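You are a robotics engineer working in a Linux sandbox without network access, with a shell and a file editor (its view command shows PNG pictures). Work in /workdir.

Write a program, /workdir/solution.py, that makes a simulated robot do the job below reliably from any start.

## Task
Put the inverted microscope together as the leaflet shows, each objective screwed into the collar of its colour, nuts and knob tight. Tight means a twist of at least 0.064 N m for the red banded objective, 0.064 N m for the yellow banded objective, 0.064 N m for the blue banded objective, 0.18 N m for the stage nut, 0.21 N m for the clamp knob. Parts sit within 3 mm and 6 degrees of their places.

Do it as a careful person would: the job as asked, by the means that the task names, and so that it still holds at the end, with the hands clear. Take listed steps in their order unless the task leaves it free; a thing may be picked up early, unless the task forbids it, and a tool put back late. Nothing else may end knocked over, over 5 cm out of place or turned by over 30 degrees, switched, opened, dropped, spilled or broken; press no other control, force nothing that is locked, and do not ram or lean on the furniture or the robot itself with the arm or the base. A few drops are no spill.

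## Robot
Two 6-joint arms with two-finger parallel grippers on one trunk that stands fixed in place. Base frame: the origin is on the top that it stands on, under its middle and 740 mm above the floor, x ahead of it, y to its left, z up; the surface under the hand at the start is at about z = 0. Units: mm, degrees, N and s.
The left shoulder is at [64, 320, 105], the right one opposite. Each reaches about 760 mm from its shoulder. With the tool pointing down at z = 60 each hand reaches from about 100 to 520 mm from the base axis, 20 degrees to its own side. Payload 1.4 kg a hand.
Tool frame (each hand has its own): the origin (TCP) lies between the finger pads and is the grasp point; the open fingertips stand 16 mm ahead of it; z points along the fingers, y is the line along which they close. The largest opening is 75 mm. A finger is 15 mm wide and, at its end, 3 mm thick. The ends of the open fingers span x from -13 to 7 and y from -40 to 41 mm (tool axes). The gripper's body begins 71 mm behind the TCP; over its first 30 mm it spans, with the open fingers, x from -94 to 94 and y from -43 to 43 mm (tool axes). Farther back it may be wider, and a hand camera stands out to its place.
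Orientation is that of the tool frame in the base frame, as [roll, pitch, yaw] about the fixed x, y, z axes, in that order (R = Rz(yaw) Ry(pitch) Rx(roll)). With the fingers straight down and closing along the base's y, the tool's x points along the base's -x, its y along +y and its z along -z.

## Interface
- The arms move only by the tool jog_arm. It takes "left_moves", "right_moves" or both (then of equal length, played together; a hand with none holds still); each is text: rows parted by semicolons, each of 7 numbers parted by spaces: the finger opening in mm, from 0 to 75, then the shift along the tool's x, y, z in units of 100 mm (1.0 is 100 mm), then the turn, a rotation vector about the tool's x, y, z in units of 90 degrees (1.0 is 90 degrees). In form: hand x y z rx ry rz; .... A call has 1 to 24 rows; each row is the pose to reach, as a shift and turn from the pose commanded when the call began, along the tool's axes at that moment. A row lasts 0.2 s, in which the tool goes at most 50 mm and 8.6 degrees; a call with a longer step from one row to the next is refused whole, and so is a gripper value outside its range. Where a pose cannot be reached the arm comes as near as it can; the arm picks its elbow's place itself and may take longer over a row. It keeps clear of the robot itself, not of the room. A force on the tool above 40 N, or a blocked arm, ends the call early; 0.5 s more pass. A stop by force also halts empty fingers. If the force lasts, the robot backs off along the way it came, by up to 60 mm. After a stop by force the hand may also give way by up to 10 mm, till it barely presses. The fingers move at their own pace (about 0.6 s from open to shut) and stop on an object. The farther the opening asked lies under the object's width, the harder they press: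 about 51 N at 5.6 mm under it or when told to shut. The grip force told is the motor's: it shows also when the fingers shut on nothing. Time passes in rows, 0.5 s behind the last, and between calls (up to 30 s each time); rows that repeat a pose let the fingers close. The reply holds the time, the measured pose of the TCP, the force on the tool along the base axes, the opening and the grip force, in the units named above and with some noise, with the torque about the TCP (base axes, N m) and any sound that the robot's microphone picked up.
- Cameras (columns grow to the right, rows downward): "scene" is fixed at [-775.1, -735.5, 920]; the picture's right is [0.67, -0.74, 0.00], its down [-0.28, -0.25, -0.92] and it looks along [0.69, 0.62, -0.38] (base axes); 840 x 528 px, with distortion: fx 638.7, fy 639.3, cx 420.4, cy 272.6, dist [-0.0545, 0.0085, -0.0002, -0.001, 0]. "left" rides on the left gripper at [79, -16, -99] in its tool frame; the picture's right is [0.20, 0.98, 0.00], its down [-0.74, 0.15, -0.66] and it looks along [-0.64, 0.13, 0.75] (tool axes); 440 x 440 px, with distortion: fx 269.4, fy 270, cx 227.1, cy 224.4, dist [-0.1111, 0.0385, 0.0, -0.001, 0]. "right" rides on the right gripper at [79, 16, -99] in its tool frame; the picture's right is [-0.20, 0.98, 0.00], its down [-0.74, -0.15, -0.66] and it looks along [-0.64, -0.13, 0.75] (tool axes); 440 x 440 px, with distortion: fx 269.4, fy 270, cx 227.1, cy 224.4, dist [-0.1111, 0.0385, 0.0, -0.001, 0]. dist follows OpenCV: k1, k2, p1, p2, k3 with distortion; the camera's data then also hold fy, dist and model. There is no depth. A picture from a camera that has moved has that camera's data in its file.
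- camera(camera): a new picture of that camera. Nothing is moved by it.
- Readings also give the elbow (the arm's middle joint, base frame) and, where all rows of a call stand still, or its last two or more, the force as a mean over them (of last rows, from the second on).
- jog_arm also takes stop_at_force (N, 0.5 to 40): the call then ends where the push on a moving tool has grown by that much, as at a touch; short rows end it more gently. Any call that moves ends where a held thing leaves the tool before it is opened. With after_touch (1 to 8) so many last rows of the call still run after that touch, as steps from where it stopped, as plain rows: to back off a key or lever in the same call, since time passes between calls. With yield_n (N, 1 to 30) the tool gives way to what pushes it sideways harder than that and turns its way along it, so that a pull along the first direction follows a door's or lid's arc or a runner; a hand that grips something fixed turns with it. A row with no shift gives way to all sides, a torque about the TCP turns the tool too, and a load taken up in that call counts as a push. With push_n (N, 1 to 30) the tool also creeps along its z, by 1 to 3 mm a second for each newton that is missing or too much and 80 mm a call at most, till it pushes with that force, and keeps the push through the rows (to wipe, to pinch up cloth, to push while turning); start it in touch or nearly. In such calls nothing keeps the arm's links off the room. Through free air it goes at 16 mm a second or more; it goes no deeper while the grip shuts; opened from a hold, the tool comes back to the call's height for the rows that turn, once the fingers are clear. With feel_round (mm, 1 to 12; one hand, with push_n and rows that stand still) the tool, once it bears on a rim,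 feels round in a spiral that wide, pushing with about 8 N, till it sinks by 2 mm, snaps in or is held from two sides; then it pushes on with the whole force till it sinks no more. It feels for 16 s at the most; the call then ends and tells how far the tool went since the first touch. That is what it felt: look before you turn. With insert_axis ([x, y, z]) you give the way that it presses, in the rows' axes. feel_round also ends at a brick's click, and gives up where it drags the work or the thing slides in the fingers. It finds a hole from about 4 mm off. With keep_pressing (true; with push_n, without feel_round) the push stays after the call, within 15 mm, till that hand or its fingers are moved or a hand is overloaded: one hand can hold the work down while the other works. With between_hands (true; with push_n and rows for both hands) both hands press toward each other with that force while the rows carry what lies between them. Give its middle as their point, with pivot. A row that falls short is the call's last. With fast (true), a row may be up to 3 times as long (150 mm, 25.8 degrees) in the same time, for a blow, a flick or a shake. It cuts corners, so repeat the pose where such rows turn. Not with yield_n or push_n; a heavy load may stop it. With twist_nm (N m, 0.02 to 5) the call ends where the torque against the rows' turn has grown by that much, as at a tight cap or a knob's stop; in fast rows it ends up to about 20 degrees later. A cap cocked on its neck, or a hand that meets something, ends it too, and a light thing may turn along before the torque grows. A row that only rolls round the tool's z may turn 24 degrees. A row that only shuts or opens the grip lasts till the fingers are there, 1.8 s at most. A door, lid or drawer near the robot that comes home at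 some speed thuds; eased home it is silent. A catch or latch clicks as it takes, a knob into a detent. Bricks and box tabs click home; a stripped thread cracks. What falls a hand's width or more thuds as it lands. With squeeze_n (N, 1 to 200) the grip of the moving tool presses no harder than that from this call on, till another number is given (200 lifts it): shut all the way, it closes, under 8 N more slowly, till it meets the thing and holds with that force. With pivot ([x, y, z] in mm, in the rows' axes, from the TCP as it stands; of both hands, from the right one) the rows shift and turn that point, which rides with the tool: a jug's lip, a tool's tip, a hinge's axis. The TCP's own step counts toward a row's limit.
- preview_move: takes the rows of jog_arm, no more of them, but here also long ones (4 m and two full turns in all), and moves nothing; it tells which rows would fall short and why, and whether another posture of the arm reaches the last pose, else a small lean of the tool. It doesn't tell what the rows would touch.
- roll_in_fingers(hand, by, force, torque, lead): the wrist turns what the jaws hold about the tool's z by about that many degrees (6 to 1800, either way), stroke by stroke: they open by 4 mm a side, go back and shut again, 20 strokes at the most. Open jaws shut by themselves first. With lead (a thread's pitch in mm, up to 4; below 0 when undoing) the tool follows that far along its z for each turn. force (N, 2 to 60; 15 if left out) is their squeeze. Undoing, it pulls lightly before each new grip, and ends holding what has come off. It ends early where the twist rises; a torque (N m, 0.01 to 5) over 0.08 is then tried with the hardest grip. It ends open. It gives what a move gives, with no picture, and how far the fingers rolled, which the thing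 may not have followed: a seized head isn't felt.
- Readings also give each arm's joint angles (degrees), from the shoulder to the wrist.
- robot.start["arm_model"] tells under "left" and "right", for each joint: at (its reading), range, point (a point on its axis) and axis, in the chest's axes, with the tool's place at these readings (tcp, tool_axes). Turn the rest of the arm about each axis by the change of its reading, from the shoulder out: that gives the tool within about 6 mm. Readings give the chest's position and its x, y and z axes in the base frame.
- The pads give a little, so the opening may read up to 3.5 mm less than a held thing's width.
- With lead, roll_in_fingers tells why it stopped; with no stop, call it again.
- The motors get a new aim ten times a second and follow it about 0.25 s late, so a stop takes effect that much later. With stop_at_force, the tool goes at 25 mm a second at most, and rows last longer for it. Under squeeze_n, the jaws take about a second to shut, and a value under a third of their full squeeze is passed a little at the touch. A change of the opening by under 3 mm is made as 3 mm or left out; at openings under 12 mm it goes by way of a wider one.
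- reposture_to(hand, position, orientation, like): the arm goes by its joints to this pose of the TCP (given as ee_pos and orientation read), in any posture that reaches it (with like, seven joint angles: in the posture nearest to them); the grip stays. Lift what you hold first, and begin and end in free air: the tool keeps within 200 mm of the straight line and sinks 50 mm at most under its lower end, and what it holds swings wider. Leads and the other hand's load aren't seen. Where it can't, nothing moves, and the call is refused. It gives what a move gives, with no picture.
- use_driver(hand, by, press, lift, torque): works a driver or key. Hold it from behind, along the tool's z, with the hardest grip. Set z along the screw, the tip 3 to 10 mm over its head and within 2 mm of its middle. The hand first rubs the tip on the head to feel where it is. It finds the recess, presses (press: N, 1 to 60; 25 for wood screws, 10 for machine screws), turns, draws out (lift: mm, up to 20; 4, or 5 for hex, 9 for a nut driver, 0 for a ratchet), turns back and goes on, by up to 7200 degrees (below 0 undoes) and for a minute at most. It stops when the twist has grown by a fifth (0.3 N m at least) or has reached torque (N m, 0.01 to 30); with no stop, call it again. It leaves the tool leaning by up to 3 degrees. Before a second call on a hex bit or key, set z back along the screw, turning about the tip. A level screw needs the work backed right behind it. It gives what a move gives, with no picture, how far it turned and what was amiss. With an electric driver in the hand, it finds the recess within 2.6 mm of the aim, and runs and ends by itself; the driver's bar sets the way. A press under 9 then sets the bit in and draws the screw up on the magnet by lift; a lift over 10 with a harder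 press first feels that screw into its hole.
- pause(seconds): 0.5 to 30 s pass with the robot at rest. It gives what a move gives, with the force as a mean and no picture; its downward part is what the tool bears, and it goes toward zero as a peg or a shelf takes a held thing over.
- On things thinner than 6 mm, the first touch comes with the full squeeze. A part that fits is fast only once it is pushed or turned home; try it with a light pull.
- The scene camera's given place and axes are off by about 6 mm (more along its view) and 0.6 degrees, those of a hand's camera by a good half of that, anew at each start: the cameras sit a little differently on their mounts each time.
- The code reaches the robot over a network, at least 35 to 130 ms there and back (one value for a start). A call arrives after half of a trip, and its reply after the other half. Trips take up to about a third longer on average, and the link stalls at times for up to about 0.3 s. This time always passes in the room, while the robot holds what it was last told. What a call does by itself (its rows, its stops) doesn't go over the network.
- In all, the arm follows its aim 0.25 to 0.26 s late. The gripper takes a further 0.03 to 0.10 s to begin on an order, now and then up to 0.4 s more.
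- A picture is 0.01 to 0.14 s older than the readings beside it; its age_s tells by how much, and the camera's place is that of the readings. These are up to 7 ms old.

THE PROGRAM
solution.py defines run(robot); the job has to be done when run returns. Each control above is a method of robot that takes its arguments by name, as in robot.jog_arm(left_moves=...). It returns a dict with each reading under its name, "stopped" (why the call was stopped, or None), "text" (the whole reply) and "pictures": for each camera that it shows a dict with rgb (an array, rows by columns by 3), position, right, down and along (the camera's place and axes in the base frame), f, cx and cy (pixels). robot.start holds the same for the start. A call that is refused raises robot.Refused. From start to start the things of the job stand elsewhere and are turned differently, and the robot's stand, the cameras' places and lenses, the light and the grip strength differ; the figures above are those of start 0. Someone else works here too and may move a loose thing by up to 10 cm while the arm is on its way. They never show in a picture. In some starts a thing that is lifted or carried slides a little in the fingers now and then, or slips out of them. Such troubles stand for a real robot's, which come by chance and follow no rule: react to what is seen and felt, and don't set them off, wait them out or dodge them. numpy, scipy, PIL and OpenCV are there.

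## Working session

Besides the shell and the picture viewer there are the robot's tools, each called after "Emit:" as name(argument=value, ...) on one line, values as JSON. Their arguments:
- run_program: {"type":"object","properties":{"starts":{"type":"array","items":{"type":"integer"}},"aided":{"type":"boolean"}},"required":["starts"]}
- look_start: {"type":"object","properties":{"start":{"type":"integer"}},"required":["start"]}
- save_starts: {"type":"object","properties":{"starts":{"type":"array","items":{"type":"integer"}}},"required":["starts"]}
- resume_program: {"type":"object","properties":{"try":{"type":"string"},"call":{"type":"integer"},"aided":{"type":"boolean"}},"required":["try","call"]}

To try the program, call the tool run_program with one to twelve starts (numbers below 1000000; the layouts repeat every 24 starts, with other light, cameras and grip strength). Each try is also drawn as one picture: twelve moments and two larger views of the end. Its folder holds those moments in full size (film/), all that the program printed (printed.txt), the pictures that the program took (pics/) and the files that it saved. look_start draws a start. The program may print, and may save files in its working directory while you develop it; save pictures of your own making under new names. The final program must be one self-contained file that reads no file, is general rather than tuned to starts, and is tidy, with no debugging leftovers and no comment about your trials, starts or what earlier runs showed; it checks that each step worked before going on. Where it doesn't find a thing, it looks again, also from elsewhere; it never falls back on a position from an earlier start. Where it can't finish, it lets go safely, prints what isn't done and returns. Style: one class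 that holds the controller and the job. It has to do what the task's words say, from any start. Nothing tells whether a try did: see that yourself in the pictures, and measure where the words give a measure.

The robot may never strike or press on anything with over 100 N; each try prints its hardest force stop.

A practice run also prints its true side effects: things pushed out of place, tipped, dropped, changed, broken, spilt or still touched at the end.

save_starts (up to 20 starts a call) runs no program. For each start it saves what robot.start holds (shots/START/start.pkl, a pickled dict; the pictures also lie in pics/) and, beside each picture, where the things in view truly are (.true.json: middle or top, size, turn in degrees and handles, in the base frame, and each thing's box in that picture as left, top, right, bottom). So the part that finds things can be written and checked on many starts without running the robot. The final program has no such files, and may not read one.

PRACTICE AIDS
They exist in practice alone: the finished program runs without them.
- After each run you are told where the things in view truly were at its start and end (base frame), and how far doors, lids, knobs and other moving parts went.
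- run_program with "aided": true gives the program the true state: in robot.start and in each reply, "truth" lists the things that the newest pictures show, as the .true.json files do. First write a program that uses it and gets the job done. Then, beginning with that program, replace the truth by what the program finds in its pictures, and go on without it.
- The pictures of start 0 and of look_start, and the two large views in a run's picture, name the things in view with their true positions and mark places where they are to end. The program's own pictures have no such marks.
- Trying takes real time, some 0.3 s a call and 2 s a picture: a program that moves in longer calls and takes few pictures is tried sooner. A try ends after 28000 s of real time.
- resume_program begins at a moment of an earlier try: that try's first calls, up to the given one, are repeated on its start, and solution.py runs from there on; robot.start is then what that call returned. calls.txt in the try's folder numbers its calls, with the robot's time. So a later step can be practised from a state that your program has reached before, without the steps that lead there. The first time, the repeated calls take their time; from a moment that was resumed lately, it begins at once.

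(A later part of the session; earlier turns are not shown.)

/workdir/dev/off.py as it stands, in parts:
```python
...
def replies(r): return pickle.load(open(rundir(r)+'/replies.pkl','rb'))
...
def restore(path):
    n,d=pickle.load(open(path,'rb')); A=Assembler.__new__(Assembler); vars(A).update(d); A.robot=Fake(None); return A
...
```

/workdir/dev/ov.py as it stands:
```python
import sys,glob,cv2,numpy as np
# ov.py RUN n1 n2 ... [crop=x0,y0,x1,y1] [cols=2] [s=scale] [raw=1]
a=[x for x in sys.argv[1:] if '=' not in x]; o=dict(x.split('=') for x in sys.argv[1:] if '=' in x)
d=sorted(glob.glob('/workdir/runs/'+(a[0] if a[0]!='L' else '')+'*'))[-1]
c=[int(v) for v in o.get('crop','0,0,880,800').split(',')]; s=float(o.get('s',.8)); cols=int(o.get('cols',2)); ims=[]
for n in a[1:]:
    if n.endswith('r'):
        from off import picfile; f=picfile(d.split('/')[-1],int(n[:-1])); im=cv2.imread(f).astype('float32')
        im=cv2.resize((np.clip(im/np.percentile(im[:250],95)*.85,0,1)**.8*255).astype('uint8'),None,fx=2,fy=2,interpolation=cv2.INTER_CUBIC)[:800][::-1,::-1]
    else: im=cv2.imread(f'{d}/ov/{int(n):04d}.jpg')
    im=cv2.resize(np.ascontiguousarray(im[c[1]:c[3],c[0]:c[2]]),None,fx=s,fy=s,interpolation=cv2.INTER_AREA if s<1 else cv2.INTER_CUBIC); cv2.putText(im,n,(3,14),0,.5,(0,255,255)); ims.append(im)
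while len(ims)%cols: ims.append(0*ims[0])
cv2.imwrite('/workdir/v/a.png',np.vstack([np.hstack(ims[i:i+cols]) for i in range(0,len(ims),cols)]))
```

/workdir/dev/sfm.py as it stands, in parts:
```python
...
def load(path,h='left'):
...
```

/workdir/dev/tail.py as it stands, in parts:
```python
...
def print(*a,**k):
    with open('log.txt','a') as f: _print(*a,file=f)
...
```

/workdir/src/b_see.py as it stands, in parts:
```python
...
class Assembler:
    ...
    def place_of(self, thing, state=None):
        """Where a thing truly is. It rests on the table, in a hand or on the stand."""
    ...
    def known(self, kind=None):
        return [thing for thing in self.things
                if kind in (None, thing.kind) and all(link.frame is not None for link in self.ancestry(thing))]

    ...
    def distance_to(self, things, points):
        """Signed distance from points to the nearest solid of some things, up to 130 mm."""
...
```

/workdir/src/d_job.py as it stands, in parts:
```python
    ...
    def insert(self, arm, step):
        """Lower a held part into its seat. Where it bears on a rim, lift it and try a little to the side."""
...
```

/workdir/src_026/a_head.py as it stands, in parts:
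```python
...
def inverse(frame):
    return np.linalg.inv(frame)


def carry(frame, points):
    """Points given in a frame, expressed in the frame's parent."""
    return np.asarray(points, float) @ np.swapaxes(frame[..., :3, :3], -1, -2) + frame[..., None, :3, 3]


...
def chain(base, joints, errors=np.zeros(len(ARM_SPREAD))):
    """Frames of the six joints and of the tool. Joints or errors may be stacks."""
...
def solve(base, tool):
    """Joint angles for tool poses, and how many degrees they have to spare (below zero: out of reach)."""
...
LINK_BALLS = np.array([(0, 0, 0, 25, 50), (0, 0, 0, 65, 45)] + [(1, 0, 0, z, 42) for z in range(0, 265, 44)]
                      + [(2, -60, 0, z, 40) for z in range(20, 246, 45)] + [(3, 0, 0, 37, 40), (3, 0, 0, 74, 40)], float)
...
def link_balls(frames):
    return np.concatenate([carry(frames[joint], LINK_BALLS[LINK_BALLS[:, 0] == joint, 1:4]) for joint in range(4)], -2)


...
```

Emit:
run_program(starts=[3,4,5,6,9,10,11,12,13,14])

```text
start 3: the program ran to its end; ended at 1104 s after 474 calls; force stops 4, the hardest at 54 N; side effects: none; picture: runs/032_start3/film.png
truly, at the start (base frame, mm): microscope stand middle [297.0, 296.0, 66.0], turned -102.0 degrees; nosepiece middle [207.0, 545.0, 13.0], turned -90.0 degrees; stage plate middle [220.0, 2.0, 5.0], turned -105.0 degrees; culture dish middle [368.0, -53.0, 7.0], turned -124.0 degrees; lamp pillar middle [372.0, -163.0, 91.0], turned -103.0 degrees; lamp arm middle [483.0, -75.0, 11.0], turned -86.0 degrees; condenser middle [433.0, 518.0, 24.0], turned -104.0 degrees; light filter middle [158.0, -154.0, 7.0], turned -95.0 degrees; lamp housing middle [540.0, 592.0, 25.0], turned -94.0 degrees; eyepiece middle [267.0, 644.0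, 27.0], turned -66.0 degrees; eyecup middle [425.0, 614.0, 10.0], turned -72.0 degrees; eyepiece middle [533.0, 665.0, 27.0], turned -79.0 degrees; eyecup middle [359.0, 709.0, 10.0], turned -79.0 degrees; red banded objective middle [153.0, 624.0, 17.0], turned -130.0 degrees; yellow banded objective middle [254.0, 699.0, 20.0], turned -95.0 degrees; blue banded objective middle [93.0, 653.0, 23.0], turned -51.0 degrees
truly, at the end (base frame, mm): microscope stand middle [298.0, 294.0, 66.0], turned -103.0 degrees; nosepiece middle [290.0, 259.0, 65.0], turned -105.0 degrees; stage plate middle [295.0, 286.0, 115.0], turned -103.0 degrees; culture dish middle [368.0, -53.0, 7.0], turned -124.0 degrees; lamp pillar middle [372.0, -163.0, 91.0], turned -103.0 degrees; lamp arm middle [483.0, -75.0, 11.0], turned -86.0 degrees; condenser middle [433.0, 518.0, 24.0], turned -104.0 degrees; light filter middle [158.0, -154.0, 7.0], turned -95.0 degrees; lamp housing middle [540.0, 592.0, 25.0], turned -94.0 degrees; eyecup middle [425.0, 614.0, 10.0], turned -72.0 degrees; eyepiece middle [533.0, 665.0, 27.0], turned -79.0 degrees; yellow banded objective middle [309.0, 239.0, 80.0], turned -167.0 degrees; blue banded objective middle [263.0, 252.0, 83.0], turned -139.0 degrees; stage nut middle [371.0, 338.0, 127.0], turned -66.0 degrees; stage nut middle [220.0, 234.0, 127.0], turned -145.0 degrees; clamp knob middle [208.0, 691.0, 8.0], turned -88.0 degrees
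real time 1890 cpu 169

start 4: the program ran to its end; ended at 1669 s after 777 calls; force stops 0; side effects: none; picture: runs/032_start4/film.png
truly, at the start (base frame, mm): microscope stand middle [240.0, 286.0, 66.0], turned -91.0 degrees; nosepiece middle [261.0, 547.0, 13.0], turned -90.0 degrees; stage plate middle [274.0, 3.0, 5.0], turned -96.0 degrees; dish ring middle [407.0, 516.0, 9.0], turned -98.0 degrees; culture dish middle [255.0, -149.0, 7.0], turned -75.0 degrees; lamp pillar middle [349.0, -171.0, 91.0], turned -102.0 degrees; lamp arm middle [528.0, -51.0, 11.0], turned -117.0 degrees; condenser middle [376.0, 440.0, 24.0], turned -85.0 degrees; light filter middle [112.0, -85.0, 7.0], turned -91.0 degrees; lamp housing middle [498.0, 554.0, 25.0], turned -80.0 degrees; eyepiece middle [309.0, 628.0, 27.0], turned -93.0 degrees; eyecup middle [388.0, 628.0, 10.0], turned -92.0 degrees; eyepiece middle [568.0, 615.0, 27.0], turned -100.0 degrees; eyecup middle [476.0, 649.0, 10.0], turned -61.0 degrees; red banded objective middle [263.0, 629.0, 17.0], turned -82.0 degrees; yellow banded objective middle [161.0, 550.0, 20.0], turned -102.0 degrees
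truly, at the end (base frame, mm): microscope stand middle [239.0, 285.0, 66.0], turned -92.0 degrees; nosepiece middle [238.0, 248.0, 65.0], turned -94.0 degrees; stage plate middle [238.0, 276.0, 115.0], turned -92.0 degrees; dish ring middle [238.0, 276.0, 122.0], turned -115.0 degrees; culture dish middle [239.0, 275.0, 132.0], turned -17.0 degrees; lamp pillar middle [234.0, 164.0, 141.0], turned -92.0 degrees; lamp arm middle [241.0, 225.0, 217.0], turned -92.0 degrees; condenser middle [376.0, 440.0, 24.0], turned -85.0 degrees; light filter middle [112.0, -85.0, 7.0], turned -91.0 degrees; lamp housing middle [498.0, 554.0, 25.0], turned -80.0 degrees; eyepiece middle [309.0, 628.0, 27.0], turned -93.0 degrees; eyepiece middle [568.0, 615.0, 27.0], turned -100.0 degrees; stage nut middle [174.0, 211.0, 127.0], turned -108.0 degrees; stage nut middle [303.0, 341.0, 127.0], turned -132.0 degrees; clamp knob middle [312.0, 697.0, 8.0], turned -108.0 degrees; tube cap middle [272.0, -679.0, 227.0], turned -22.0 degrees
real time 2952 cpu 318

start 5: the program ran to its end; ended at 2178 s after 1021 calls; force stops 0; side effects: none; picture: runs/032_start5/film.png
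truly, at the start (base frame, mm): microscope stand middle [289.0, 298.0, 66.0], turned -89.0 degrees; nosepiece middle [245.0, 530.0, 13.0], turned -59.0 degrees; stage plate middle [243.0, 13.0, 5.0], turned -107.0 degrees; dish ring middle [358.0, 494.0, 9.0], turned -90.0 degrees; culture dish middle [382.0, -69.0, 7.0], turned -112.0 degrees; lamp pillar middle [378.0, -155.0, 91.0], turned -100.0 degrees; lamp arm middle [462.0, -52.0, 11.0], turned -93.0 degrees; condenser middle [433.0, 519.0, 24.0], turned -122.0 degrees; light filter middle [227.0, -132.0, 7.0], turned -74.0 degrees; lamp housing middle [495.0, 603.0, 25.0], turned -86.0 degrees; eyepiece middle [301.0, 633.0, 27.0], turned -97.0 degrees; eyecup middle [370.0, 623.0, 10.0], turned -100.0 degrees; eyepiece middle [553.0, 666.0, 27.0], turned -100.0 degrees; eyecup middle [360.0, 733.0, 10.0], turned -102.0 degrees; red banded objective middle [106.0, 626.0, 17.0], turned -86.0 degrees; yellow banded objective middle [232.0, 670.0, 20.0], turned -113.0 degrees
truly, at the end (base frame, mm): microscope stand middle [289.0, 298.0, 66.0], turned -89.0 degrees; nosepiece middle [289.0, 261.0, 65.0], turned -91.0 degrees; stage plate middle [289.0, 288.0, 115.0], turned -89.0 degrees; dish ring middle [289.0, 289.0, 122.0], turned 161.0 degrees; culture dish middle [290.0, 289.0, 132.0], turned -69.0 degrees; lamp pillar middle [291.0, 177.0, 141.0], turned -89.0 degrees; lamp arm middle [290.0, 237.0, 206.0], turned -89.0 degrees; condenser middle [290.0, 290.0, 198.0], turned -130.0 degrees; lamp housing middle [290.0, 290.0, 235.0], turned -116.0 degrees; eyepiece middle [319.0, 431.0, 126.0], turned -110.0 degrees; eyecup middle [356.0, 626.0, 10.0], turned -173.0 degrees; eyepiece middle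 [148.0, 458.0, 15.0], turned 36.0 degrees; eyecup middle [360.0, 733.0, 10.0], turned -102.0 degrees; stage nut middle [350.0, 358.0, 127.0], turned -73.0 degrees; stage nut middle [228.0, 221.0, 127.0], turned -91.0 degrees; clamp knob middle [291.0, 178.0, 225.0], turned 119.0 degrees
real time 3483 cpu 357

start 6: the program ran to its end; ended at 1830 s after 912 calls; force stops 0; side effects: none; picture: runs/032_start6/film.png
truly, at the start (base frame, mm): microscope stand middle [251.0, 290.0, 66.0], turned -94.0 degrees; nosepiece middle [171.0, 545.0, 13.0], turned -94.0 degrees; stage plate middle [185.0, 8.0, 5.0], turned -101.0 degrees; dish ring middle [356.0, 545.0, 9.0], turned -77.0 degrees; culture dish middle [279.0, -126.0, 7.0], turned -107.0 degrees; lamp pillar middle [347.0, -177.0, 91.0], turned -94.0 degrees; lamp arm middle [440.0, -57.0, 11.0], turned -126.0 degrees; condenser middle [405.0, 453.0, 24.0], turned -84.0 degrees; light filter middle [220.0, -157.0, 7.0], turned -64.0 degrees; lamp housing middle [512.0, 549.0, 25.0], turned -115.0 degrees; eyepiece middle [289.0, 545.0, 27.0], turned -101.0 degrees; eyecup middle [389.0, 629.0, 10.0], turned -55.0 degrees; eyepiece middle [346.0, 756.0, 27.0], turned -126.0 degrees; eyecup middle [266.0, 720.0, 10.0], turned -96.0 degrees; red banded objective middle [258.0, 594.0, 17.0], turned -103.0 degrees; yellow banded objective middle [235.0, 664.0, 20.0], turned -85.0 degrees
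truly, at the end (base frame, mm): microscope stand middle [251.0, 290.0, 66.0], turned -94.0 degrees; nosepiece middle [248.0, 254.0, 65.0], turned -96.0 degrees; stage plate middle [251.0, 281.0, 115.0], turned -94.0 degrees; dish ring middle [251.0, 281.0, 122.0], turned -115.0 degrees; culture dish middle [251.0, 280.0, 132.0], turned -53.0 degrees; lamp pillar middle [242.0, 170.0, 141.0], turned -94.0 degrees; lamp arm middle [246.0, 230.0, 206.0], turned -94.0 degrees; lamp housing middle [251.0, 282.0, 235.0], turned -151.0 degrees; eyepiece middle [229.0, 425.0, 126.0], turned -71.0 degrees; eyecup middle [294.0, 432.0, 150.0], turned -46.0 degrees; eyepiece middle [293.0, 420.0, 126.0], turned -147.0 degrees; eyecup middle [230.0, 437.0, 150.0], turned -93.0 degrees; stage nut middle [183.0, 219.0, 127.0], turned 177.0 degrees; clamp knob middle [242.0, 170.0, 225.0], turned 165.0 degrees; tube cap middle [311.0, -675.0, 227.0], turned 25.0 degrees; tube cap middle [272.0, -679.0, 227.0], turned -22.0 degrees
real time 3439 cpu 219

start 9: the program ran to its end; ended at 1850 s after 909 calls; force stops 0; side effects: none; picture: runs/032_start9/film.png
truly, at the start (base frame, mm): microscope stand middle [265.0, 272.0, 66.0], turned -95.0 degrees; nosepiece middle [212.0, 536.0, 13.0], turned -74.0 degrees; stage plate middle [287.0, -4.0, 5.0], turned -95.0 degrees; dish ring middle [369.0, 525.0, 9.0], turned -78.0 degrees; culture dish middle [332.0, -128.0, 7.0], turned -69.0 degrees; lamp pillar middle [340.0, -182.0, 91.0], turned -84.0 degrees; lamp arm middle [467.0, -80.0, 11.0], turned -73.0 degrees; condenser middle [449.0, 513.0, 24.0], turned -92.0 degrees; light filter middle [172.0, -84.0, 7.0], turned -91.0 degrees; lamp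 housing middle [456.0, 584.0, 25.0], turned -109.0 degrees; eyepiece middle [296.0, 640.0, 27.0], turned -101.0 degrees; eyecup middle [384.0, 627.0, 10.0], turned -101.0 degrees; eyepiece middle [547.0, 612.0, 27.0], turned -92.0 degrees; eyecup middle [411.0, 698.0, 10.0], turned -99.0 degrees; red banded objective middle [111.0, 593.0, 17.0], turned -58.0 degrees; yellow banded objective middle [246.0, 686.0, 20.0], turned -127.0 degrees
truly, at the end (base frame, mm): microscope stand middle [265.0, 272.0, 66.0], turned -95.0 degrees; stage plate middle [264.0, 264.0, 115.0], turned -95.0 degrees; dish ring middle [265.0, 263.0, 122.0], turned -114.0 degrees; culture dish middle [265.0, 263.0, 132.0], turned -12.0 degrees; lamp pillar middle [254.0, 152.0, 141.0], turned 85.0 degrees; lamp arm middle [260.0, 212.0, 206.0], turned -96.0 degrees; lamp housing middle [266.0, 264.0, 235.0], turned -145.0 degrees; eyepiece middle [309.0, 402.0, 126.0], turned -106.0 degrees; eyecup middle [310.0, 413.0, 150.0], turned -90.0 degrees; eyepiece middle [245.0, 408.0, 126.0], turned -64.0 degrees; eyecup middle [246.0, 419.0, 150.0], turned -34.0 degrees; clamp knob middle [254.0, 153.0, 225.0], turned 136.0 degrees; tube cap middle [272.0, -679.0, 227.0], turned -22.0 degrees; tube cap middle [232.0, -684.0, 227.0], turned -6.0 degrees; centrifuge tube middle [311.0, -675.0, 168.0], turned 25.0 degrees; centrifuge tube middle [272.0, -679.0, 168.0], turned -22.0 degrees
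real time 3349 cpu 242

start 10: the program ran to its end; ended at 1743 s after 878 calls; force stops 0; side effects: none; picture: runs/032_start10/film.png
truly, at the start (base frame, mm): microscope stand middle [328.0, 309.0, 66.0], turned -81.0 degrees; nosepiece middle [254.0, 547.0, 13.0], turned -96.0 degrees; stage plate middle [174.0, 12.0, 5.0], turned -87.0 degrees; dish ring middle [350.0, 552.0, 9.0], turned -97.0 degrees; culture dish middle [395.0, -49.0, 7.0], turned -67.0 degrees; lamp pillar middle [313.0, -35.0, 91.0], turned -92.0 degrees; lamp arm middle [565.0, -34.0, 11.0], turned -119.0 degrees; condenser middle [435.0, 533.0, 24.0], turned -92.0 degrees; light filter middle [203.0, -105.0, 7.0], turned -88.0 degrees; lamp housing middle [505.0, 564.0, 25.0], turned -106.0 degrees; eyepiece middle [245.0, 659.0, 27.0], turned -109.0 degrees; eyecup middle [407.0, 627.0, 10.0], turned -89.0 degrees; eyepiece middle [471.0, 652.0, 27.0], turned -55.0 degrees; eyecup middle [291.0, 716.0, 10.0], turned -99.0 degrees; red banded objective middle [113.0, 524.0, 17.0], turned -67.0 degrees; yellow banded objective middle [177.0, 678.0, 20.0], turned -61.0 degrees
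truly, at the end (base frame, mm): microscope stand middle [328.0, 309.0, 66.0], turned -81.0 degrees; nosepiece middle [334.0, 273.0, 65.0], turned -83.0 degrees; stage plate middle [330.0, 302.0, 115.0], turned 99.0 degrees; dish ring middle [330.0, 302.0, 122.0], turned -133.0 degrees; culture dish middle [330.0, 303.0, 132.0], turned 17.0 degrees; lamp pillar middle [348.0, 190.0, 141.0], turned -81.0 degrees; lamp arm middle [339.0, 250.0, 206.0], turned -81.0 degrees; condenser middle [331.0, 302.0, 198.0], turned -107.0 degrees; lamp housing middle [331.0, 301.0, 235.0], turned -128.0 degrees; eyepiece middle [276.0, 436.0, 126.0], turned -113.0 degrees; eyecup middle [336.0, 457.0, 150.0], turned -70.0 degrees; eyepiece middle [339.0, 446.0, 126.0], turned -32.0 degrees; eyecup middle [274.0, 447.0, 150.0], turned -109.0 degrees; stage nut middle [380.0, 378.0, 127.0], turned -65.0 degrees; stage nut middle [279.0, 225.0, 127.0], turned -122.0 degrees; clamp knob middle [348.0, 191.0, 225.0], turned 166.0 degrees
real time 3348 cpu 222

start 11: the program ran to its end; ended at 1174 s after 541 calls; force stops 0; side effects: none; picture: runs/032_start11/film.png
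truly, at the start (base frame, mm): microscope stand middle [245.0, 291.0, 66.0], turned -88.0 degrees; nosepiece middle [258.0, 519.0, 13.0], turned -94.0 degrees; stage plate middle [236.0, 10.0, 5.0], turned -73.0 degrees; dish ring middle [352.0, 549.0, 9.0], turned -84.0 degrees; culture dish middle [304.0, -129.0, 7.0], turned -111.0 degrees; lamp pillar middle [374.0, -154.0, 91.0], turned -103.0 degrees; lamp arm middle [477.0, -77.0, 11.0], turned -84.0 degrees; condenser middle [486.0, 529.0, 24.0], turned -93.0 degrees; light filter middle [180.0, -131.0, 7.0], turned -69.0 degrees; lamp housing middle [466.0, 603.0, 25.0], turned -63.0 degrees; eyepiece middle [264.0, 610.0, 27.0], turned -94.0 degrees; eyecup middle [372.0, 639.0, 10.0], turned -79.0 degrees; eyepiece middle [439.0, 679.0, 27.0], turned -80.0 degrees; eyecup middle [349.0, 714.0, 10.0], turned -95.0 degrees; red banded objective middle [211.0, 621.0, 17.0], turned -112.0 degrees; yellow banded objective middle [151.0, 541.0, 20.0], turned -128.0 degrees
truly, at the end (base frame, mm): microscope stand middle [244.0, 291.0, 66.0], turned -88.0 degrees; nosepiece middle [245.0, 254.0, 65.0], turned -90.0 degrees; stage plate middle [244.0, 282.0, 115.0], turned -88.0 degrees; dish ring middle [245.0, 282.0, 122.0], turned -129.0 degrees; culture dish middle [245.0, 282.0, 132.0], turned -50.0 degrees; lamp pillar middle [248.0, 170.0, 141.0], turned -88.0 degrees; lamp arm middle [477.0, -77.0, 11.0], turned -84.0 degrees; condenser middle [486.0, 529.0, 24.0], turned -93.0 degrees; light filter middle [180.0, -131.0, 7.0], turned -69.0 degrees; lamp housing middle [466.0, 603.0, 25.0], turned -63.0 degrees; eyepiece middle [264.0, 610.0, 27.0], turned -94.0 degrees; eyecup middle [372.0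, 639.0, 10.0], turned -79.0 degrees; eyepiece middle [439.0, 679.0, 27.0], turned -80.0 degrees; eyecup middle [349.0, 714.0, 10.0], turned -95.0 degrees; yellow banded objective middle [270.0, 240.0, 80.0], turned 153.0 degrees; blue banded objective middle [221.0, 240.0, 83.0], turned -142.0 degrees
real time 2076 cpu 180

start 12: the program ran to its end; ended at 1681 s after 788 calls; force stops 0; side effects: none; picture: runs/032_start12/film.png
truly, at the start (base frame, mm): microscope stand middle [282.0, 298.0, 66.0], turned -81.0 degrees; nosepiece middle [258.0, 532.0, 13.0], turned -89.0 degrees; stage plate middle [235.0, 22.0, 5.0], turned -102.0 degrees; dish ring middle [358.0, 506.0, 9.0], turned -86.0 degrees; culture dish middle [350.0, -174.0, 7.0], turned -92.0 degrees; lamp pillar middle [372.0, -61.0, 91.0], turned -75.0 degrees; lamp arm middle [442.0, -53.0, 11.0], turned -92.0 degrees; condenser middle [434.0, 474.0, 24.0], turned -95.0 degrees; light filter middle [172.0, -172.0, 7.0], turned -78.0 degrees; lamp housing middle [488.0, 575.0, 25.0], turned -75.0 degrees; eyepiece middle [322.0, 626.0, 27.0], turned -82.0 degrees; eyecup middle [411.0, 577.0, 10.0], turned -81.0 degrees; eyepiece middle [498.0, 703.0, 27.0], turned -86.0 degrees; eyecup middle [419.0, 732.0, 10.0], turned -96.0 degrees; red banded objective middle [227.0, 614.0, 17.0], turned -94.0 degrees; yellow banded objective middle [225.0, 670.0, 20.0], turned -84.0 degrees
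truly, at the end (base frame, mm): microscope stand middle [282.0, 298.0, 66.0], turned -81.0 degrees; stage plate middle [284.0, 290.0, 115.0], turned -81.0 degrees; lamp pillar middle [301.0, 179.0, 141.0], turned -81.0 degrees; lamp arm middle [292.0, 239.0, 206.0], turned -81.0 degrees; condenser middle [285.0, 290.0, 198.0], turned -88.0 degrees; lamp housing middle [285.0, 290.0, 235.0], turned -110.0 degrees; eyepiece middle [229.0, 424.0, 126.0], turned -57.0 degrees; eyecup middle [291.0, 446.0, 150.0], turned -52.0 degrees; eyepiece middle [292.0, 434.0, 126.0], turned -77.0 degrees; eyecup middle [227.0, 436.0, 150.0], turned -84.0 degrees; tube cap middle [272.0, -679.0, 227.0], turned -22.0 degrees; tube cap middle [232.0, -684.0, 227.0], turned -6.0 degrees; centrifuge tube middle [311.0, -675.0, 168.0], turned 25.0 degrees; centrifuge tube middle [272.0, -679.0, 168.0], turned -22.0 degrees; centrifuge tube middle [232.0, -684.0, 168.0], turned -6.0 degrees; tube rack middle [252.0, -681.0, 141.0], turned 6.0 degrees
real time 3143 cpu 199

start 13: the program ran to its end; ended at 1316 s after 609 calls; force stops 0; side effects: none; picture: runs/032_start13/film.png
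truly, at the start (base frame, mm): microscope stand middle [327.0, 278.0, 66.0], turned -89.0 degrees; nosepiece middle [217.0, 551.0, 13.0], turned -94.0 degrees; stage plate middle [281.0, 27.0, 5.0], turned -92.0 degrees; culture dish middle [419.0, -133.0, 7.0], turned -102.0 degrees; lamp pillar middle [350.0, -112.0, 91.0], turned -91.0 degrees; lamp arm middle [531.0, -50.0, 11.0], turned -61.0 degrees; condenser middle [459.0, 437.0, 24.0], turned -97.0 degrees; light filter middle [144.0, -10.0, 7.0], turned -115.0 degrees; lamp housing middle [506.0, 594.0, 25.0], turned -62.0 degrees; eyepiece middle [242.0, 631.0, 27.0], turned -82.0 degrees; eyecup middle [482.0, 519.0, 10.0], turned -91.0 degrees; eyepiece middle [456.0, 680.0, 27.0], turned -121.0 degrees; eyecup middle [311.0, 580.0, 10.0], turned -119.0 degrees; red banded objective middle [188.0, 654.0, 17.0], turned -88.0 degrees; yellow banded objective middle [249.0, 680.0, 20.0], turned -58.0 degrees; blue banded objective middle [115.0, 578.0, 23.0], turned -126.0 degrees
truly, at the end (base frame, mm): microscope stand middle [327.0, 278.0, 66.0], turned -89.0 degrees; nosepiece middle [328.0, 242.0, 65.0], turned -91.0 degrees; stage plate middle [328.0, 270.0, 115.0], turned -89.0 degrees; dish ring middle [327.0, 494.0, 9.0], turned -65.0 degrees; lamp arm middle [531.0, -50.0, 11.0], turned -61.0 degrees; condenser middle [459.0, 437.0, 24.0], turned -97.0 degrees; light filter middle [144.0, -10.0, 7.0], turned -115.0 degrees; lamp housing middle [506.0, 594.0, 25.0], turned -62.0 degrees; eyepiece middle [242.0, 631.0, 27.0], turned -82.0 degrees; eyecup middle [482.0, 519.0, 10.0], turned -91.0 degrees; eyepiece middle [456.0, 680.0, 27.0], turned -121.0 degrees; yellow banded objective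 middle [352.0, 227.0, 80.0], turned -130.0 degrees; stage nut middle [268.0, 214.0, 133.0], turned 166.0 degrees; stage nut middle [388.0, 338.0, 127.0], turned -71.0 degrees; clamp knob middle [310.0, 683.0, 8.0], turned -86.0 degrees; tube cap middle [311.0, -675.0, 227.0], turned 25.0 degrees
real time 1931 cpu 232

start 14: the program ran to its end; ended at 1658 s after 812 calls; force stops 0; side effects: none; picture: runs/032_start14/film.png
truly, at the start (base frame, mm): microscope stand middle [307.0, 280.0, 66.0], turned -88.0 degrees; nosepiece middle [139.0, 410.0, 13.0], turned -76.0 degrees; stage plate middle [289.0, 24.0, 5.0], turned -93.0 degrees; dish ring middle [333.0, 530.0, 9.0], turned -117.0 degrees; culture dish middle [271.0, -177.0, 7.0], turned -108.0 degrees; lamp pillar middle [342.0, -154.0, 91.0], turned -69.0 degrees; lamp arm middle [460.0, -93.0, 11.0], turned -105.0 degrees; condenser middle [445.0, 460.0, 24.0], turned -85.0 degrees; light filter middle [178.0, -119.0, 7.0], turned -95.0 degrees; lamp housing middle [541.0, 598.0, 25.0], turned -113.0 degrees; eyepiece middle [434.0, 608.0, 27.0], turned -78.0 degrees; eyecup middle [342.0, 631.0, 10.0], turned -76.0 degrees; eyepiece middle [483.0, 702.0, 27.0], turned -95.0 degrees; eyecup middle [377.0, 724.0, 10.0], turned -95.0 degrees; red banded objective middle [168.0, 593.0, 17.0], turned -52.0 degrees; yellow banded objective middle [199.0, 532.0, 20.0], turned -102.0 degrees
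truly, at the end (base frame, mm): microscope stand middle [307.0, 280.0, 66.0], turned -88.0 degrees; nosepiece middle [308.0, 244.0, 65.0], turned -91.0 degrees; stage plate middle [307.0, 271.0, 115.0], turned -89.0 degrees; dish ring middle [307.0, 271.0, 122.0], turned -143.0 degrees; culture dish middle [308.0, 271.0, 132.0], turned -68.0 degrees; lamp pillar middle [310.0, 160.0, 141.0], turned -88.0 degrees; lamp arm middle [309.0, 220.0, 206.0], turned -89.0 degrees; condenser middle [308.0, 272.0, 198.0], turned -72.0 degrees; lamp housing middle [308.0, 273.0, 235.0], turned -137.0 degrees; eyepiece middle [335.0, 414.0, 126.0], turned -66.0 degrees; eyecup middle [335.0, 426.0, 150.0], turned -57.0 degrees; eyepiece middle [271.0, 412.0, 126.0], turned -73.0 degrees; eyecup middle [271.0, 424.0, 150.0], turned -86.0 degrees; yellow banded objective middle [332.0, 230.0, 80.0], turned -167.0 degrees; blue banded objective middle [283.0, 230.0, 83.0], turned -175.0 degrees; stage nut middle [367.0, 341.0, 127.0], turned -146.0 degrees
real time 3016 cpu 214
```

```bash
cd /workdir; for s in 3 4 5 6 9 10 11 12 13 14; do echo "== $s"; grep -E "TROUBLE|Not done|put together|forget| far " runs/032_start$s/log.txt | cut -c1-110 | sed -E 's/ +/ /g' | head -24; done
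```

```text
== 3
[426 986s] forget stand
[426 986s] CK TROUBLE the stand is not where it was
[442 1028s] forget stand
[448 1044s] CK TROUBLE the stand is not where it was
[462 1082s] CK TROUBLE the arm met something on its way
[465 1087s] CK TROUBLE the arm met something on its way
[468 1092s] CK TROUBLE the arm met something on its way
[471 1097s] CK TROUBLE the arm met something on its way
Not done: dish ring, culture dish, lamp pillar, lamp arm, clamp knob, condenser, light filter, lamp housing, e
== 4
[16 43s] forget clamp knob
[28 79s] forget clamp knob
[212 482s] far blue objective 0.31 0.41 [-0.01 -0.07 -1.52 -0.03 -0.01 0.08]
[243 536s] forget stage nut
[243 536s] CK TROUBLE the stage nut is not where it was
[580 1202s] far lamp arm 0.42 0.83 [-0.08 -2. -0.39 -5.65 0.01 0.26]
[584 1210s] far lamp arm 0.42 0.58 [-0.07 -9.84 1.67 -2.5 -0.14 -0.08]
[586 1214s] far lamp arm 0.39 0.42 [ -0.54 -12.43 2.61 0.62 0.08 -0.06]
[588 1218s] far lamp arm 0.22 0.18 [-0.76 8.01 -5.71 0.15 0.14 0.01]
[590 1223s] far lamp arm 0.21 0.18 [ 0.5 10.13 -27.77 3.43 -0.25 -0.07]
[592 1228s] far lamp arm 0.25 0.29 [ 0.03 19.87 -28.7 -4.93 0.18 0.04]
[595 1235s] far lamp arm 0.29 0.34 [-0.25 7.14 -0.21 2.3 0.87 0.41]
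[600 1244s] far lamp arm 0.34 0.43 [ 0.42 0.79 -3.97 -8.3 0.19 -0.02]
[605 1253s] far lamp arm 0.32 0.4 [ 0.16 -12.33 -2.71 -3.02 0.05 0.26]
[610 1261s] far lamp arm 0.23 0.58 [ 0.49 -4.37 -1.7 -4.97 -0.34 -0.1 ]
[615 1271s] far lamp arm 0.3 0.33 [-0.06 7.54 0.91 -3.97 0.03 -0.07]
[620 1281s] far lamp arm 0.29 0.36 [ 0.79 9.47 -14.88 0.5 0.22 0.04]
[635 1312s] far lamp arm 0.21 0.28 [ 0.55 17.4 -26.12 1.55 0.07 -0.16]
[639 1321s] far lamp arm 0.13 0.33 [ -1.76 25.97 -10.58 4.08 0.34 0.43]
[641 1325s] far lamp arm 0.17 0.34 [-1.68 -7.17 -5.04 3.04 0.56 -0.05]
[643 1330s] far lamp arm 0.13 0.3 [-1.58 18.9 -9.03 1.66 0.79 0.42]
[645 1334s] far lamp arm 0.16 0.26 [-1.52 18.14 -8.61 -1.65 0.45 0.22]
[647 1338s] far lamp arm 0.18 0.26 [-1.62 18.26 -9.55 -2.53 0.55 0.2 ]
[649 1342s] far lamp arm 0.18 0.31 [-1.59 5.89 -1.89 -0.11 0.41 0.04]
== 5
[23 66s] forget culture dish
[27 78s] forget stage nut
[47 130s] forget nosepiece
[47 130s] CK TROUBLE a part slipped out of the fingers
[487 1046s] forget lamp pillar
[487 1046s] CK TROUBLE the lamp pillar is not where it was
[496 1068s] forget lamp pillar
[791 1638s] forget eyepiece
[791 1638s] CK TROUBLE a part slipped out of the fingers
[797 1647s] forget eyecup
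[853 1805s] CK TROUBLE the eyepiece 2 cannot be found
[878 1872s] forget eyepiece
[878 1872s] CK TROUBLE the eyepiece is not where it was
[935 1997s] CK TROUBLE the eyepiece 2 cannot be found
[992 2114s] CK TROUBLE the eyepiece 2 cannot be found
[1017 2162s] CK TROUBLE no grip takes the eyepiece 2 to its seat
Not done: eyepiece 2, eyecup 1, eyecup 2.
== 6
[875 1763s] far eyecup 0.34 0.85 [-2.5 -4.57 0.47 -7.09 -0.93 -1.5 ]
[900 1806s] far eyecup 0.32 0.54 [-0.99 0.72 -0.81 -6.1 6.56 0.51]
[904 1817s] far eyecup 0.34 0.95 [-0.85 0.18 0.57 5.52 1.51 1.99]
The microscope is put together.
== 9
[34 93s] forget clamp knob
[495 1075s] forget lamp pillar
[495 1075s] CK TROUBLE a part slipped out of the fingers
[855 1763s] forget eyecup
[855 1763s] CK TROUBLE a part slipped out of the fingers
The microscope is put together.
== 10
[559 1166s] far lamp arm 0.3 0.52 [-0.63 -0.28 -0.39 0.66 -1.97 -0.01]
The microscope is put together.
== 11
[17 50s] forget stage plate
[20 62s] forget dish ring
[471 1014s] far culture dish 0.34 0.71 [-1.29 2.11 1.35 -2.94 -1.24 -0.15]
[520 1118s] CK TROUBLE the fingers met something beside the lamp arm
[524 1128s] CK TROUBLE the arm met something on its way
[527 1137s] CK TROUBLE the arm met something on its way
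[530 1146s] CK TROUBLE the arm met something on its way
[533 1154s] CK TROUBLE the arm met something on its way
[536 1162s] CK TROUBLE the arm met something on its way
Not done: lamp arm, clamp knob, condenser, light filter, lamp housing, eyepiece 1, eyepiece 2, eyecup 1, eyecu
== 12
[16 48s] forget dish ring
The microscope is put together.
== 13
[13 36s] forget stage plate
[31 93s] forget clamp knob
[337 752s] forget stage nut
[337 752s] CK TROUBLE the stage nut is not where it was
[369 824s] forget eyepiece
[409 893s] far stage nut 0.23 0.41 [ -0.26 -0.38 -23.02 -18.97 0.29 0.36]
[413 899s] far stage nut 0.1 0.19 [ 0.1 0.15 -6.09 0.01 0.01 0. ]
[414 899s] far stage nut 0.29 0.45 [-4.52 -6.98 -3.96 1.54 -2.07 -0.03]
[418 906s] far stage nut 0.34 0.19 [-0. -0.02 11.5 0.01 -0.01 -0. ]
[419 906s] far stage nut 0.36 0.25 [-14.33 -0.11 8.53 -5.07 4.35 0.01]
[422 912s] far stage nut 0.38 0.36 [-0.02 -0.2 3.71 0.05 0.02 -0.01]
[423 912s] CK TROUBLE the stage nut 2 does not sit well
[431 932s] forget stage nut
[431 932s] CK TROUBLE the stage nut is not where it was
[495 1079s] CK TROUBLE the stage nut 2 cannot be found
[551 1194s] CK TROUBLE the stage nut 2 cannot be found
[606 1308s] CK TROUBLE the stage nut 2 cannot be found
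Not done: stage nut 2, dish ring, culture dish, lamp pillar, lamp arm, clamp knob, condenser, light filter, la
== 14
[16 46s] forget clamp knob
[401 902s] forget dish ring
[401 902s] CK TROUBLE a part slipped out of the fingers
[511 1104s] far lamp arm 0.42 0.68 [ 0.07 -0.55 -0.04 -1.79 -0.21 0.18]
[516 1113s] far lamp arm 0.42 0.61 [ -0.07 -10.61 2.25 -8.97 0.14 0.03]
The microscope is put together.
```

```bash
cd /workdir && awk '$1>="[405" && length($1)==4' runs/032_start3/log.txt | grep -v "^END" | cut -c1-190 | sed -E 's/ +/ /g' | head -60; grep -A1 TEXT runs/032_start3/log.txt | grep -E "\[4[5-7]" | cut -c1-150 | head
```

```text
[405 951s] tighten 96.37 [-0.01 -0.05 0.26]
[406 953s] tighten 100.2 [-0.11 0.08 0.28]
[407 954s] tighten 103.2 [0.02 0.02 0.36]
[409 957s] look left 572/717 s2 stand74 nosepiece44 plate72 nut48 nut67 ring67 knob81 eyepiece71 eyecup74
[409 957s] seen [ 0.11 -0.31 0.04 0.15 0.27 0. ]
[410 960s] stroke 24 2215 0.04 [-1.3 1.22 -1.04] [-0.6 1.6 -0.6] -0.06 24.6
[411 962s] tighten 10.6 [0.03 0.07 0.3 ]
[412 964s] tighten 13.75 [0.09 0.09 0.39]
[412 964s] CK stage nut 2 tight
[416 968s] look left 51/55 s0 nut75
[416 968s] inspected [ 0.11 -0.31 0.07 0.18 0.28 -0. ] 0.75
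[416 968s] CK stage nut 2 done
[416 968s] plan dish ring left cost 29.52 pitch 21 width 58 [ 45. 9. 117. 32. -4. 12.]
[416 968s] travel left [[-28. -29. 116. 77. 15. -46.] [ 16. -22. 108. 58. 6. -26.] [ 45. 5. 106. 47. -4. 11.]] 17 [14.05 35.19] 20
[419 975s] look left 372/441 s7 stand17 ring71 condenser71 housing80 eyepiece70 eyepiece75 eyecup84 eyecup76
[421 980s] look left 296/366 s5 ring68 housing83 eyepiece76 eyepiece64 eyecup81
[424 984s] gripped 56.6 58 [-0.64 -0.52 -1.37 0.13 0.05 -0.04] 50.7
[426 986s] look left 357/419 s7 stand20 ring81 condenser72 eyepiece74 eyepiece74 eyecup81
[426 986s] forget stand
[426 986s] in hand [-1.43 0.12 -1.5 0.16 -0.16 -0.07] 56.6 [-0.7 -0.2 -2.1]
[426 986s] CK TROUBLE the stand is not where it was
[428 994s] travel left [[ 45. 5. 101. 53. -4. 12.] [ 43. 9. 114. 35. -0. 1.]] 1 [ 47. -25.] 20
[430 996s] look left 339/420 s3 ring68 condenser76 eyepiece72 eyepiece66 eyecup85
[430 996s] CK dish ring brought
[432 1000s] look left 322/397 s3 ring63 condenser78 eyepiece75 eyepiece65 eyecup82
[432 1000s] lined [-0.36 -0.26 8.38 0.04 0.17 0. ]
[437 1010s] slip dish ring [ 2.5 1.23 -0. 0. -0. 0.87] 1.29
[437 1010s] look left 108/123 s0 ring72
[437 1010s] inspected [ 2.84 1.6 0.07 0.02 -0.04 -0. ] 0.72
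[437 1010s] travel left [[ 42. 9. 112. 36. -0. 1.] [ 16. -14. 112. 67. -14. 43.]] 1 [-9.59 47. ] 20
[439 1017s] look left 79/109 s3 arm43 condenser70
[439 1017s] FOUND stand 0.75 [ 288.01 284.93 -103.64]
[439 1017s] plan dish ring left cost 29.8 pitch 21 width 58 [ 43. 11. 115. 33. -6. 16.]
[439 1017s] travel left [[ 16. -14. 112. 67. -13. 43.] [ 38. -12. 105. 58. -11. 31.] [ 43. 8. 104. 48. -6. 16.]] 19 [ 4.13 35.38] 20
[442 1028s] look left 423/485 s6 stand30 ring75 condenser74 housing81 eyepiece75 eyepiece73 eyecup83 eyecup84
[442 1028s] forget stand
[444 1036s] look left 325/378 s4 ring69 condenser66 housing78 eyepiece78 eyepiece67 eyecup84 eyecup80
[446 1042s] gripped 56.6 58 [ 0.29 0.42 -0.68 0.3 0.25 0.14] 50.8
[448 1044s] look left 353/413 s6 ring80 condenser72 housing82 eyepiece71 eyepiece72 eyecup85
[448 1044s] in hand [-0.35 0.01 -0.76 -0.11 0.03 0.04] 56.6 [ 0.4 0.5 -3.2]
[448 1044s] CK TROUBLE the stand is not where it was
[450 1051s] travel left [[ 43. 7. 98. 53. -6. 17.] [ 39. 16. 106. 37. 1. -3.]] 1 [ 47. -25.] 20
[452 1053s] look left 351/412 s5 ring75 condenser75 eyepiece74 eyepiece69 eyecup81 eyecup80
[452 1053s] CK dish ring brought
[454 1058s] look left 333/380 s3 ring65 condenser76 eyepiece77 eyepiece74 eyecup86 eyecup82
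[454 1058s] lined [-0.93 0.85 6.63 0.08 0.61 -0. ]
[459 1068s] slip dish ring [ 2.22 0.15 -0. -0. -0. -0.44] 1.17
[459 1068s] look left 103/122 s0 ring70
[459 1068s] inspected [ 2.4 0.34 0.07 0.02 -0.05 0. ] 0.7
[459 1068s] travel left [[ 39. 15. 105. 36. 1. -2.] [ 30. -27. 116. 76. -32. 62.]] 1 [-9.48 47. ] 20
[461 1076s] look left 70/90 s3 dish13 pillar62 arm42
[461 1076s] travel left [[ 29. -28. 116. 73. -32. 57.] [ -3. -17. 122. 68. -6. 42.]] 1 [47. 47.] 20
[462 1082s] CK TROUBLE the arm met something on its way
[464 1084s] travel left [[ 9. -22. 118. 71. -14. 48.] [ 8. -16. 121. 71. -2. 29.]] 1 [47. 47.] 20
[465 1087s] CK TROUBLE the arm met something on its way
[467 1089s] travel left [[ 7. -20. 117. 70. -12. 39.] [ -1. -15. 121. 62. 4. -18.]] 1 [47. 47.] 20
[468 1092s] CK TROUBLE the arm met something on its way
[470 1094s] travel left [[ 4. -19. 116. 68. -4. 14.] [ -1. -14. 121. 68. -4. 43.]] 1 [47. 43.93] 20
[471 1097s] CK TROUBLE the arm met something on its way
[473 1099s] travel left [[ 3. -18. 116. 68. -6. 25.] [ 94. -13. 92. 78. 1. -2.]] 1 [47. 47.] 20
   [462] TEXT ['stops so far: 1, the hardest at 48 N', 'stopped in row 6 (left hand): the force on the tool passed its limit at 48 N (the readings are
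[462 1082s] CK TROUBLE the arm met something on its way
   [463] TEXT ['stops so far: 1, the hardest at 48 N']
   [464] TEXT ['stops so far: 1, the hardest at 48 N']
[464 1084s] travel left [[  9. -22. 118.  71. -14.  48.] [  8. -16. 121.  71.  -2.  29.]] 1 [47. 47.] 20
   [465] TEXT ['stops so far: 2, the hardest at 48 N', 'stopped in row 5 (left hand): the force on the tool passed its limit at 48 N (the readings are
[465 1087s] CK TROUBLE the arm met something on its way
   [466] TEXT ['stops so far: 2, the hardest at 48 N']
   [467] TEXT ['stops so far: 2, the hardest at 48 N']
[467 1089s] travel left [[  7. -20. 117.  70. -12.  39.] [ -1. -15. 121.  62.   4. -18.]] 1 [47. 47.] 20
```

```bash
cd /workdir && python3 dev/ov.py 032_start3 419 426 s=.5 cols=2; awk '$1>="[505" && length($1)==4' runs/032_start11/log.txt | grep -v "^END" | cut -c1-190 | sed -E 's/ +/ /g' | head -24; python3 - <<'EOF'
import pickle
R=pickle.load(open('/workdir/runs/032_start11/replies.pkl','rb'))
for n,name,kw,o in R:
    if 517<=n<=527 and name!='camera': print(n,name,o['left_ee_pos'],o['left_contact_force'],o['left_joint angles'],[x[:260] for x in o['text'].split('\n') if 'stopped' in x or 'short' in x])
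EOF
```

```text
[505 1083s] pressed [-0.9 -1.06 30.6 -0.35 0.25 -0.32] [-1. -3.9 5.1] [ 3.09 -1.43 3.55 -0.34 0.25 -1.52]
[506 1085s] pressed [-0.83 -1.13 26.73 -0.29 0.36 -0.29] [-3.3 -8.4 3.4] [ 3.98 -2.01 4.26 -0.35 0.61 -1.94]
[507 1087s] pressed [-0.13 -1.78 23.86 -0.35 0.06 -0.12] [ -3.4 -11.4 5.1] [ 5.55 -3.08 5.71 -0.18 0.68 -2.27]
[508 1088s] pressed [-0.16 -1.67 21.41 -0.49 0.16 -0.18] [-1.8 -7.2 12.8] [ 7.28 -3.77 7.51 0.04 0.83 -2.74]
[509 1088s] look right 478/586 s15 stand76 nosepiece49 plate83 nut60 ring42 pillar53 condenser78 housing76 eyepiece66
[509 1088s] seen [-0.63 -0.45 24.52 -0.34 0.75 -0.52]
[513 1094s] look right 74/101 s5 pillar75
[513 1094s] inspected [ 0.11 0.06 0.67 -0.03 0.76 0.77] 0.75
[513 1094s] CK lamp pillar done
[513 1094s] relay [184.32 679.04 0. 0. 0. -8.13] 30.41
[513 1094s] plan lamp arm left cost 32.6 pitch 40 width 22.6 [-38. 53. 56. 42. -27. 41.]
[513 1094s] travel right [[ 65. 29. 43. 58. 18. -20.] [-29. -15. 94. 77. -3. 0.]] 1 [32.12 82. ] 20
[515 1105s] travel left [[ 94. -14. 93. 79. 3. 1.] [-16. 16. 63. 71. -24. 37.] [-37. 54. 39. 58. -27. 41.]] 64 [82. 29.22] 20
[519 1115s] look left 85/99 s10 arm79
[520 1118s] CK TROUBLE the fingers met something beside the lamp arm
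[523 1123s] relay [ 315.03 -19.09 0. -0. -0. -134.02] 29.94
[523 1123s] plan lamp arm left cost 34.29 pitch 40 width 22.6 [-38. 53. 56. 42. -27. 41.]
[523 1123s] travel left [[-37. 51. 43. 55. -27. 41.] [-38. 55. 38. 58. -27. 41.]] 1 [38.66 29.2 ] 20
[524 1128s] CK TROUBLE the arm met something on its way
[526 1131s] relay [ 317.35 -80.78 0. -0. -0. -127. ] 31.36
[526 1131s] plan lamp arm left cost 31.49 pitch 40 width 22.6 [-38. 53. 56. 42. -27. 41.]
[526 1131s] travel left [[-37. 52. 41. 57. -27. 41.] [-38. 55. 38. 58. -27. 41.]] 1 [47.01 29.2 ] 20
[527 1137s] CK TROUBLE the arm met something on its way
[529 1140s] relay [ 311.78 -0.58 0. -0. -0. -126.83] 30.73
517 jog_arm [438.8, 147.2, 244.1] [-5.8, 0.3, -3.8] [15.8, 15.5, 0.0, 63.1, 71.6, 66.0, -37.0] []
518 jog_arm [478.2, -80.2, 99.9] [-16.7, 15.3, -1.3] [37.3, 51.7, 0.0, 40.3, 58.0, 63.3, -40.9] []
520 jog_arm [480.4, -81.3, 60.4] [-5.1, 5.1, -0.2] [37.2, 50.7, 0.0, 51.1, 48.1, 63.1, -40.9] ['stopped in row 5 (left hand): the arm was blocked (upper arm on something outside); the commanded pose is now the measured one']
521 pause [480.5, -81.3, 60.6] [-6.3, 4.0, 0.0] [37.2, 50.7, 0.0, 51.1, 48.1, 63.1, -41.0] []
522 jog_arm [480.4, -80.8, 60.5] [2.2, -0.4, 1.6] [37.2, 50.6, 0.0, 51.4, 48.0, 63.1, -40.9] []
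523 jog_arm [480.3, -81.3, 92.4] [-7.7, 8.0, -1.3] [37.2, 51.2, 0.0, 43.1, 55.2, 63.1, -40.9] []
524 jog_arm [480.9, -80.8, 99.3] [-0.8, 1.0, 1.2] [37.1, 51.2, 0.0, 41.6, 56.4, 63.1, -41.0] ['stopped in row 4 (left hand): the arm was blocked (upper arm on something outside); the commanded pose is now the measured one']
525 pause [480.9, -80.8, 99.3] [-1.4, 2.0, 0.5] [37.1, 51.2, 0.0, 41.6, 56.4, 63.1, -41.0] []
526 jog_arm [481.4, -81.2, 101.7] [-8.8, 7.5, -2.6] [37.1, 51.3, 0.0, 40.9, 56.7, 63.1, -41.0] []
527 jog_arm [480.9, -80.8, 102.1] [-6.3, 5.6, -1.4] [37.2, 51.3, 0.0, 40.8, 57.0, 63.1, -41.0] ['stopped in row 4 (left hand): the arm was blocked (upper arm on something outside); the commanded pose is now the measured one']
```

View /workdir/v/a.png

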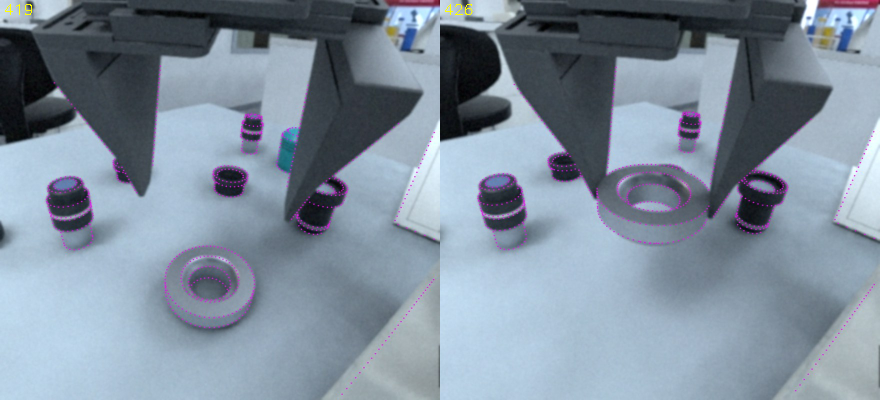

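```bash
cd /workdir && sed -n '/^def solve/,/^# ------.*see\|^def project/p' src/a_head.py | sed -n '22,100p'; python3 - <<'EOF'
import sys; sys.path.insert(0,'/workdir/dev')
from off import *
A=restore('/workdir/runs/032_start11/ck/520.pkl'); arm=A.arms[0]
j=solve(arm.base,arm.read)[0]; fr=chain(arm.base,j,A.state[arm.slots]); L=link_balls(fr)
p=A.known('lamp pillar')[0]; print(j, carry(A.place_of(p),[[0,0,181]]), fr[2][:3,3], carry(inverse(fr[1]),carry(A.place_of(p),[[0,0,181],[0,0,165]])))
print(np.c_[LINK_BALLS,A.distance_to([p],L)][:14])
EOF
```

```text
    """Balls (x, y, z, radius) that fill the finger on the +y side, with its pad at y = 0."""
    balls = []
    for z in (14.3, 11, 7, 2.5, -3, -9, -16, -25, -36, -52):
        radius = np.interp(-z, (-15.5, 12.5, 56), (2.3, 7.1, 25.3)) / 2
        far = -3.5 + .9 * (z - 15.5) + radius
        balls += [(x, radius, z, radius) for x in np.linspace(6.6 - radius, far, 2 + int((6.6 - far) / (3.5 + 1.5 * radius)))]
    return np.array(balls)


FINGER_BALLS = finger_balls()
PALM_BALLS = np.array([(x, y, -84, 21) for x in (-74, -44, -12) for y in (-26, 0, 26)]
                      + [(-44, 0, -120, 38), (-44, 0, -160, 38), (10, 0, -112, 22), (44, 0, -112, 22), (76, 0, -108, 20)])
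# Balls of the links: the joint whose frame carries each, its place there and its radius.
LINK_BALLS = np.array([(0, 0, 0, 25, 50), (0, 0, 0, 65, 45)] + [(1, 0, 0, z, 42) for z in range(0, 265, 44)]
                      + [(2, -60, 0, z, 40) for z in range(20, 246, 45)] + [(3, 0, 0, 37, 40), (3, 0, 0, 74, 40)], float)
TRUNK = np.array([(0, 0, z, 55) for z in range(0, 500, 40)], float)


def hand_balls(gap, camera):
    finger = FINGER_BALLS + [0, gap / 2, 0, 0]
    return np.r_[finger, finger * [1, -1, 1, 1], PALM_BALLS, [[*camera[:3, 3], 20]]]


def cover(body, frame):
    """Small balls along the edges of a model at a pose."""
    points = edge_points(body, np.array([300., 200, 300]), 60)[0]
    return np.pad(carry(frame, points[::len(points) // 60 + 1]), ((0, 0), (0, 1)), constant_values=1)


def link_balls(frames):
    return np.concatenate([carry(frames[joint], LINK_BALLS[LINK_BALLS[:, 0] == joint, 1:4]) for joint in range(4)], -2)


def between(points, radii, balls):
    """Least room between stacks of balls and other balls."""
    squares = ((points ** 2).sum(-1)[..., None] + (balls[..., None, :, :3] ** 2).sum(-1)
               - 2 * points @ np.swapaxes(balls[..., :3], -1, -2))
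    return (np.sqrt(abs(squares)) - radii[:, None] - balls[..., None, :, 3]).min((-1, -2))


# ---------------------------------------------------------------- pictures

def project(view, points):
[-37.22  50.81  50.98  48.18 -26.91  40.98] [[251.32 163.61 232.03]] [237.9  164.68 269.53] [[ 36.35   7.04 249.05]
 [ 48.68   7.05 238.86]]
[[  0.     0.     0.    25.    50.   130.  ]
 [  0.     0.     0.    65.    45.   130.  ]
 [  1.     0.     0.     0.    42.   130.  ]
 [  1.     0.     0.    44.    42.   130.  ]
 [  1.     0.     0.    88.    42.   126.91]
 [  1.     0.     0.   132.    42.    93.06]
 [  1.     0.     0.   176.    42.    61.54]
 [  1.     0.     0.   220.    42.    41.12]
 [  1.     0.     0.   264.    42.    39.01]
 [  2.   -60.     0.    20.    40.    94.18]
 [  2.   -60.     0.    65.    40.   103.71]
 [  2.   -60.     0.   110.    40.   129.17]
 [  2.   -60.     0.   155.    40.   130.  ]
 [  2.   -60.     0.   200.    40.   130.  ]]
```

```bash
cd /workdir && python3 -c "
import cv2
im=cv2.imread('runs/032_start11/film.png'); print(im.shape)"; ls runs/032_start11/film | tail -4
```

```text
(1000, 1280, 3)
08_759s.png
09_890s.png
10_1044s.png
11_1174s.png
```

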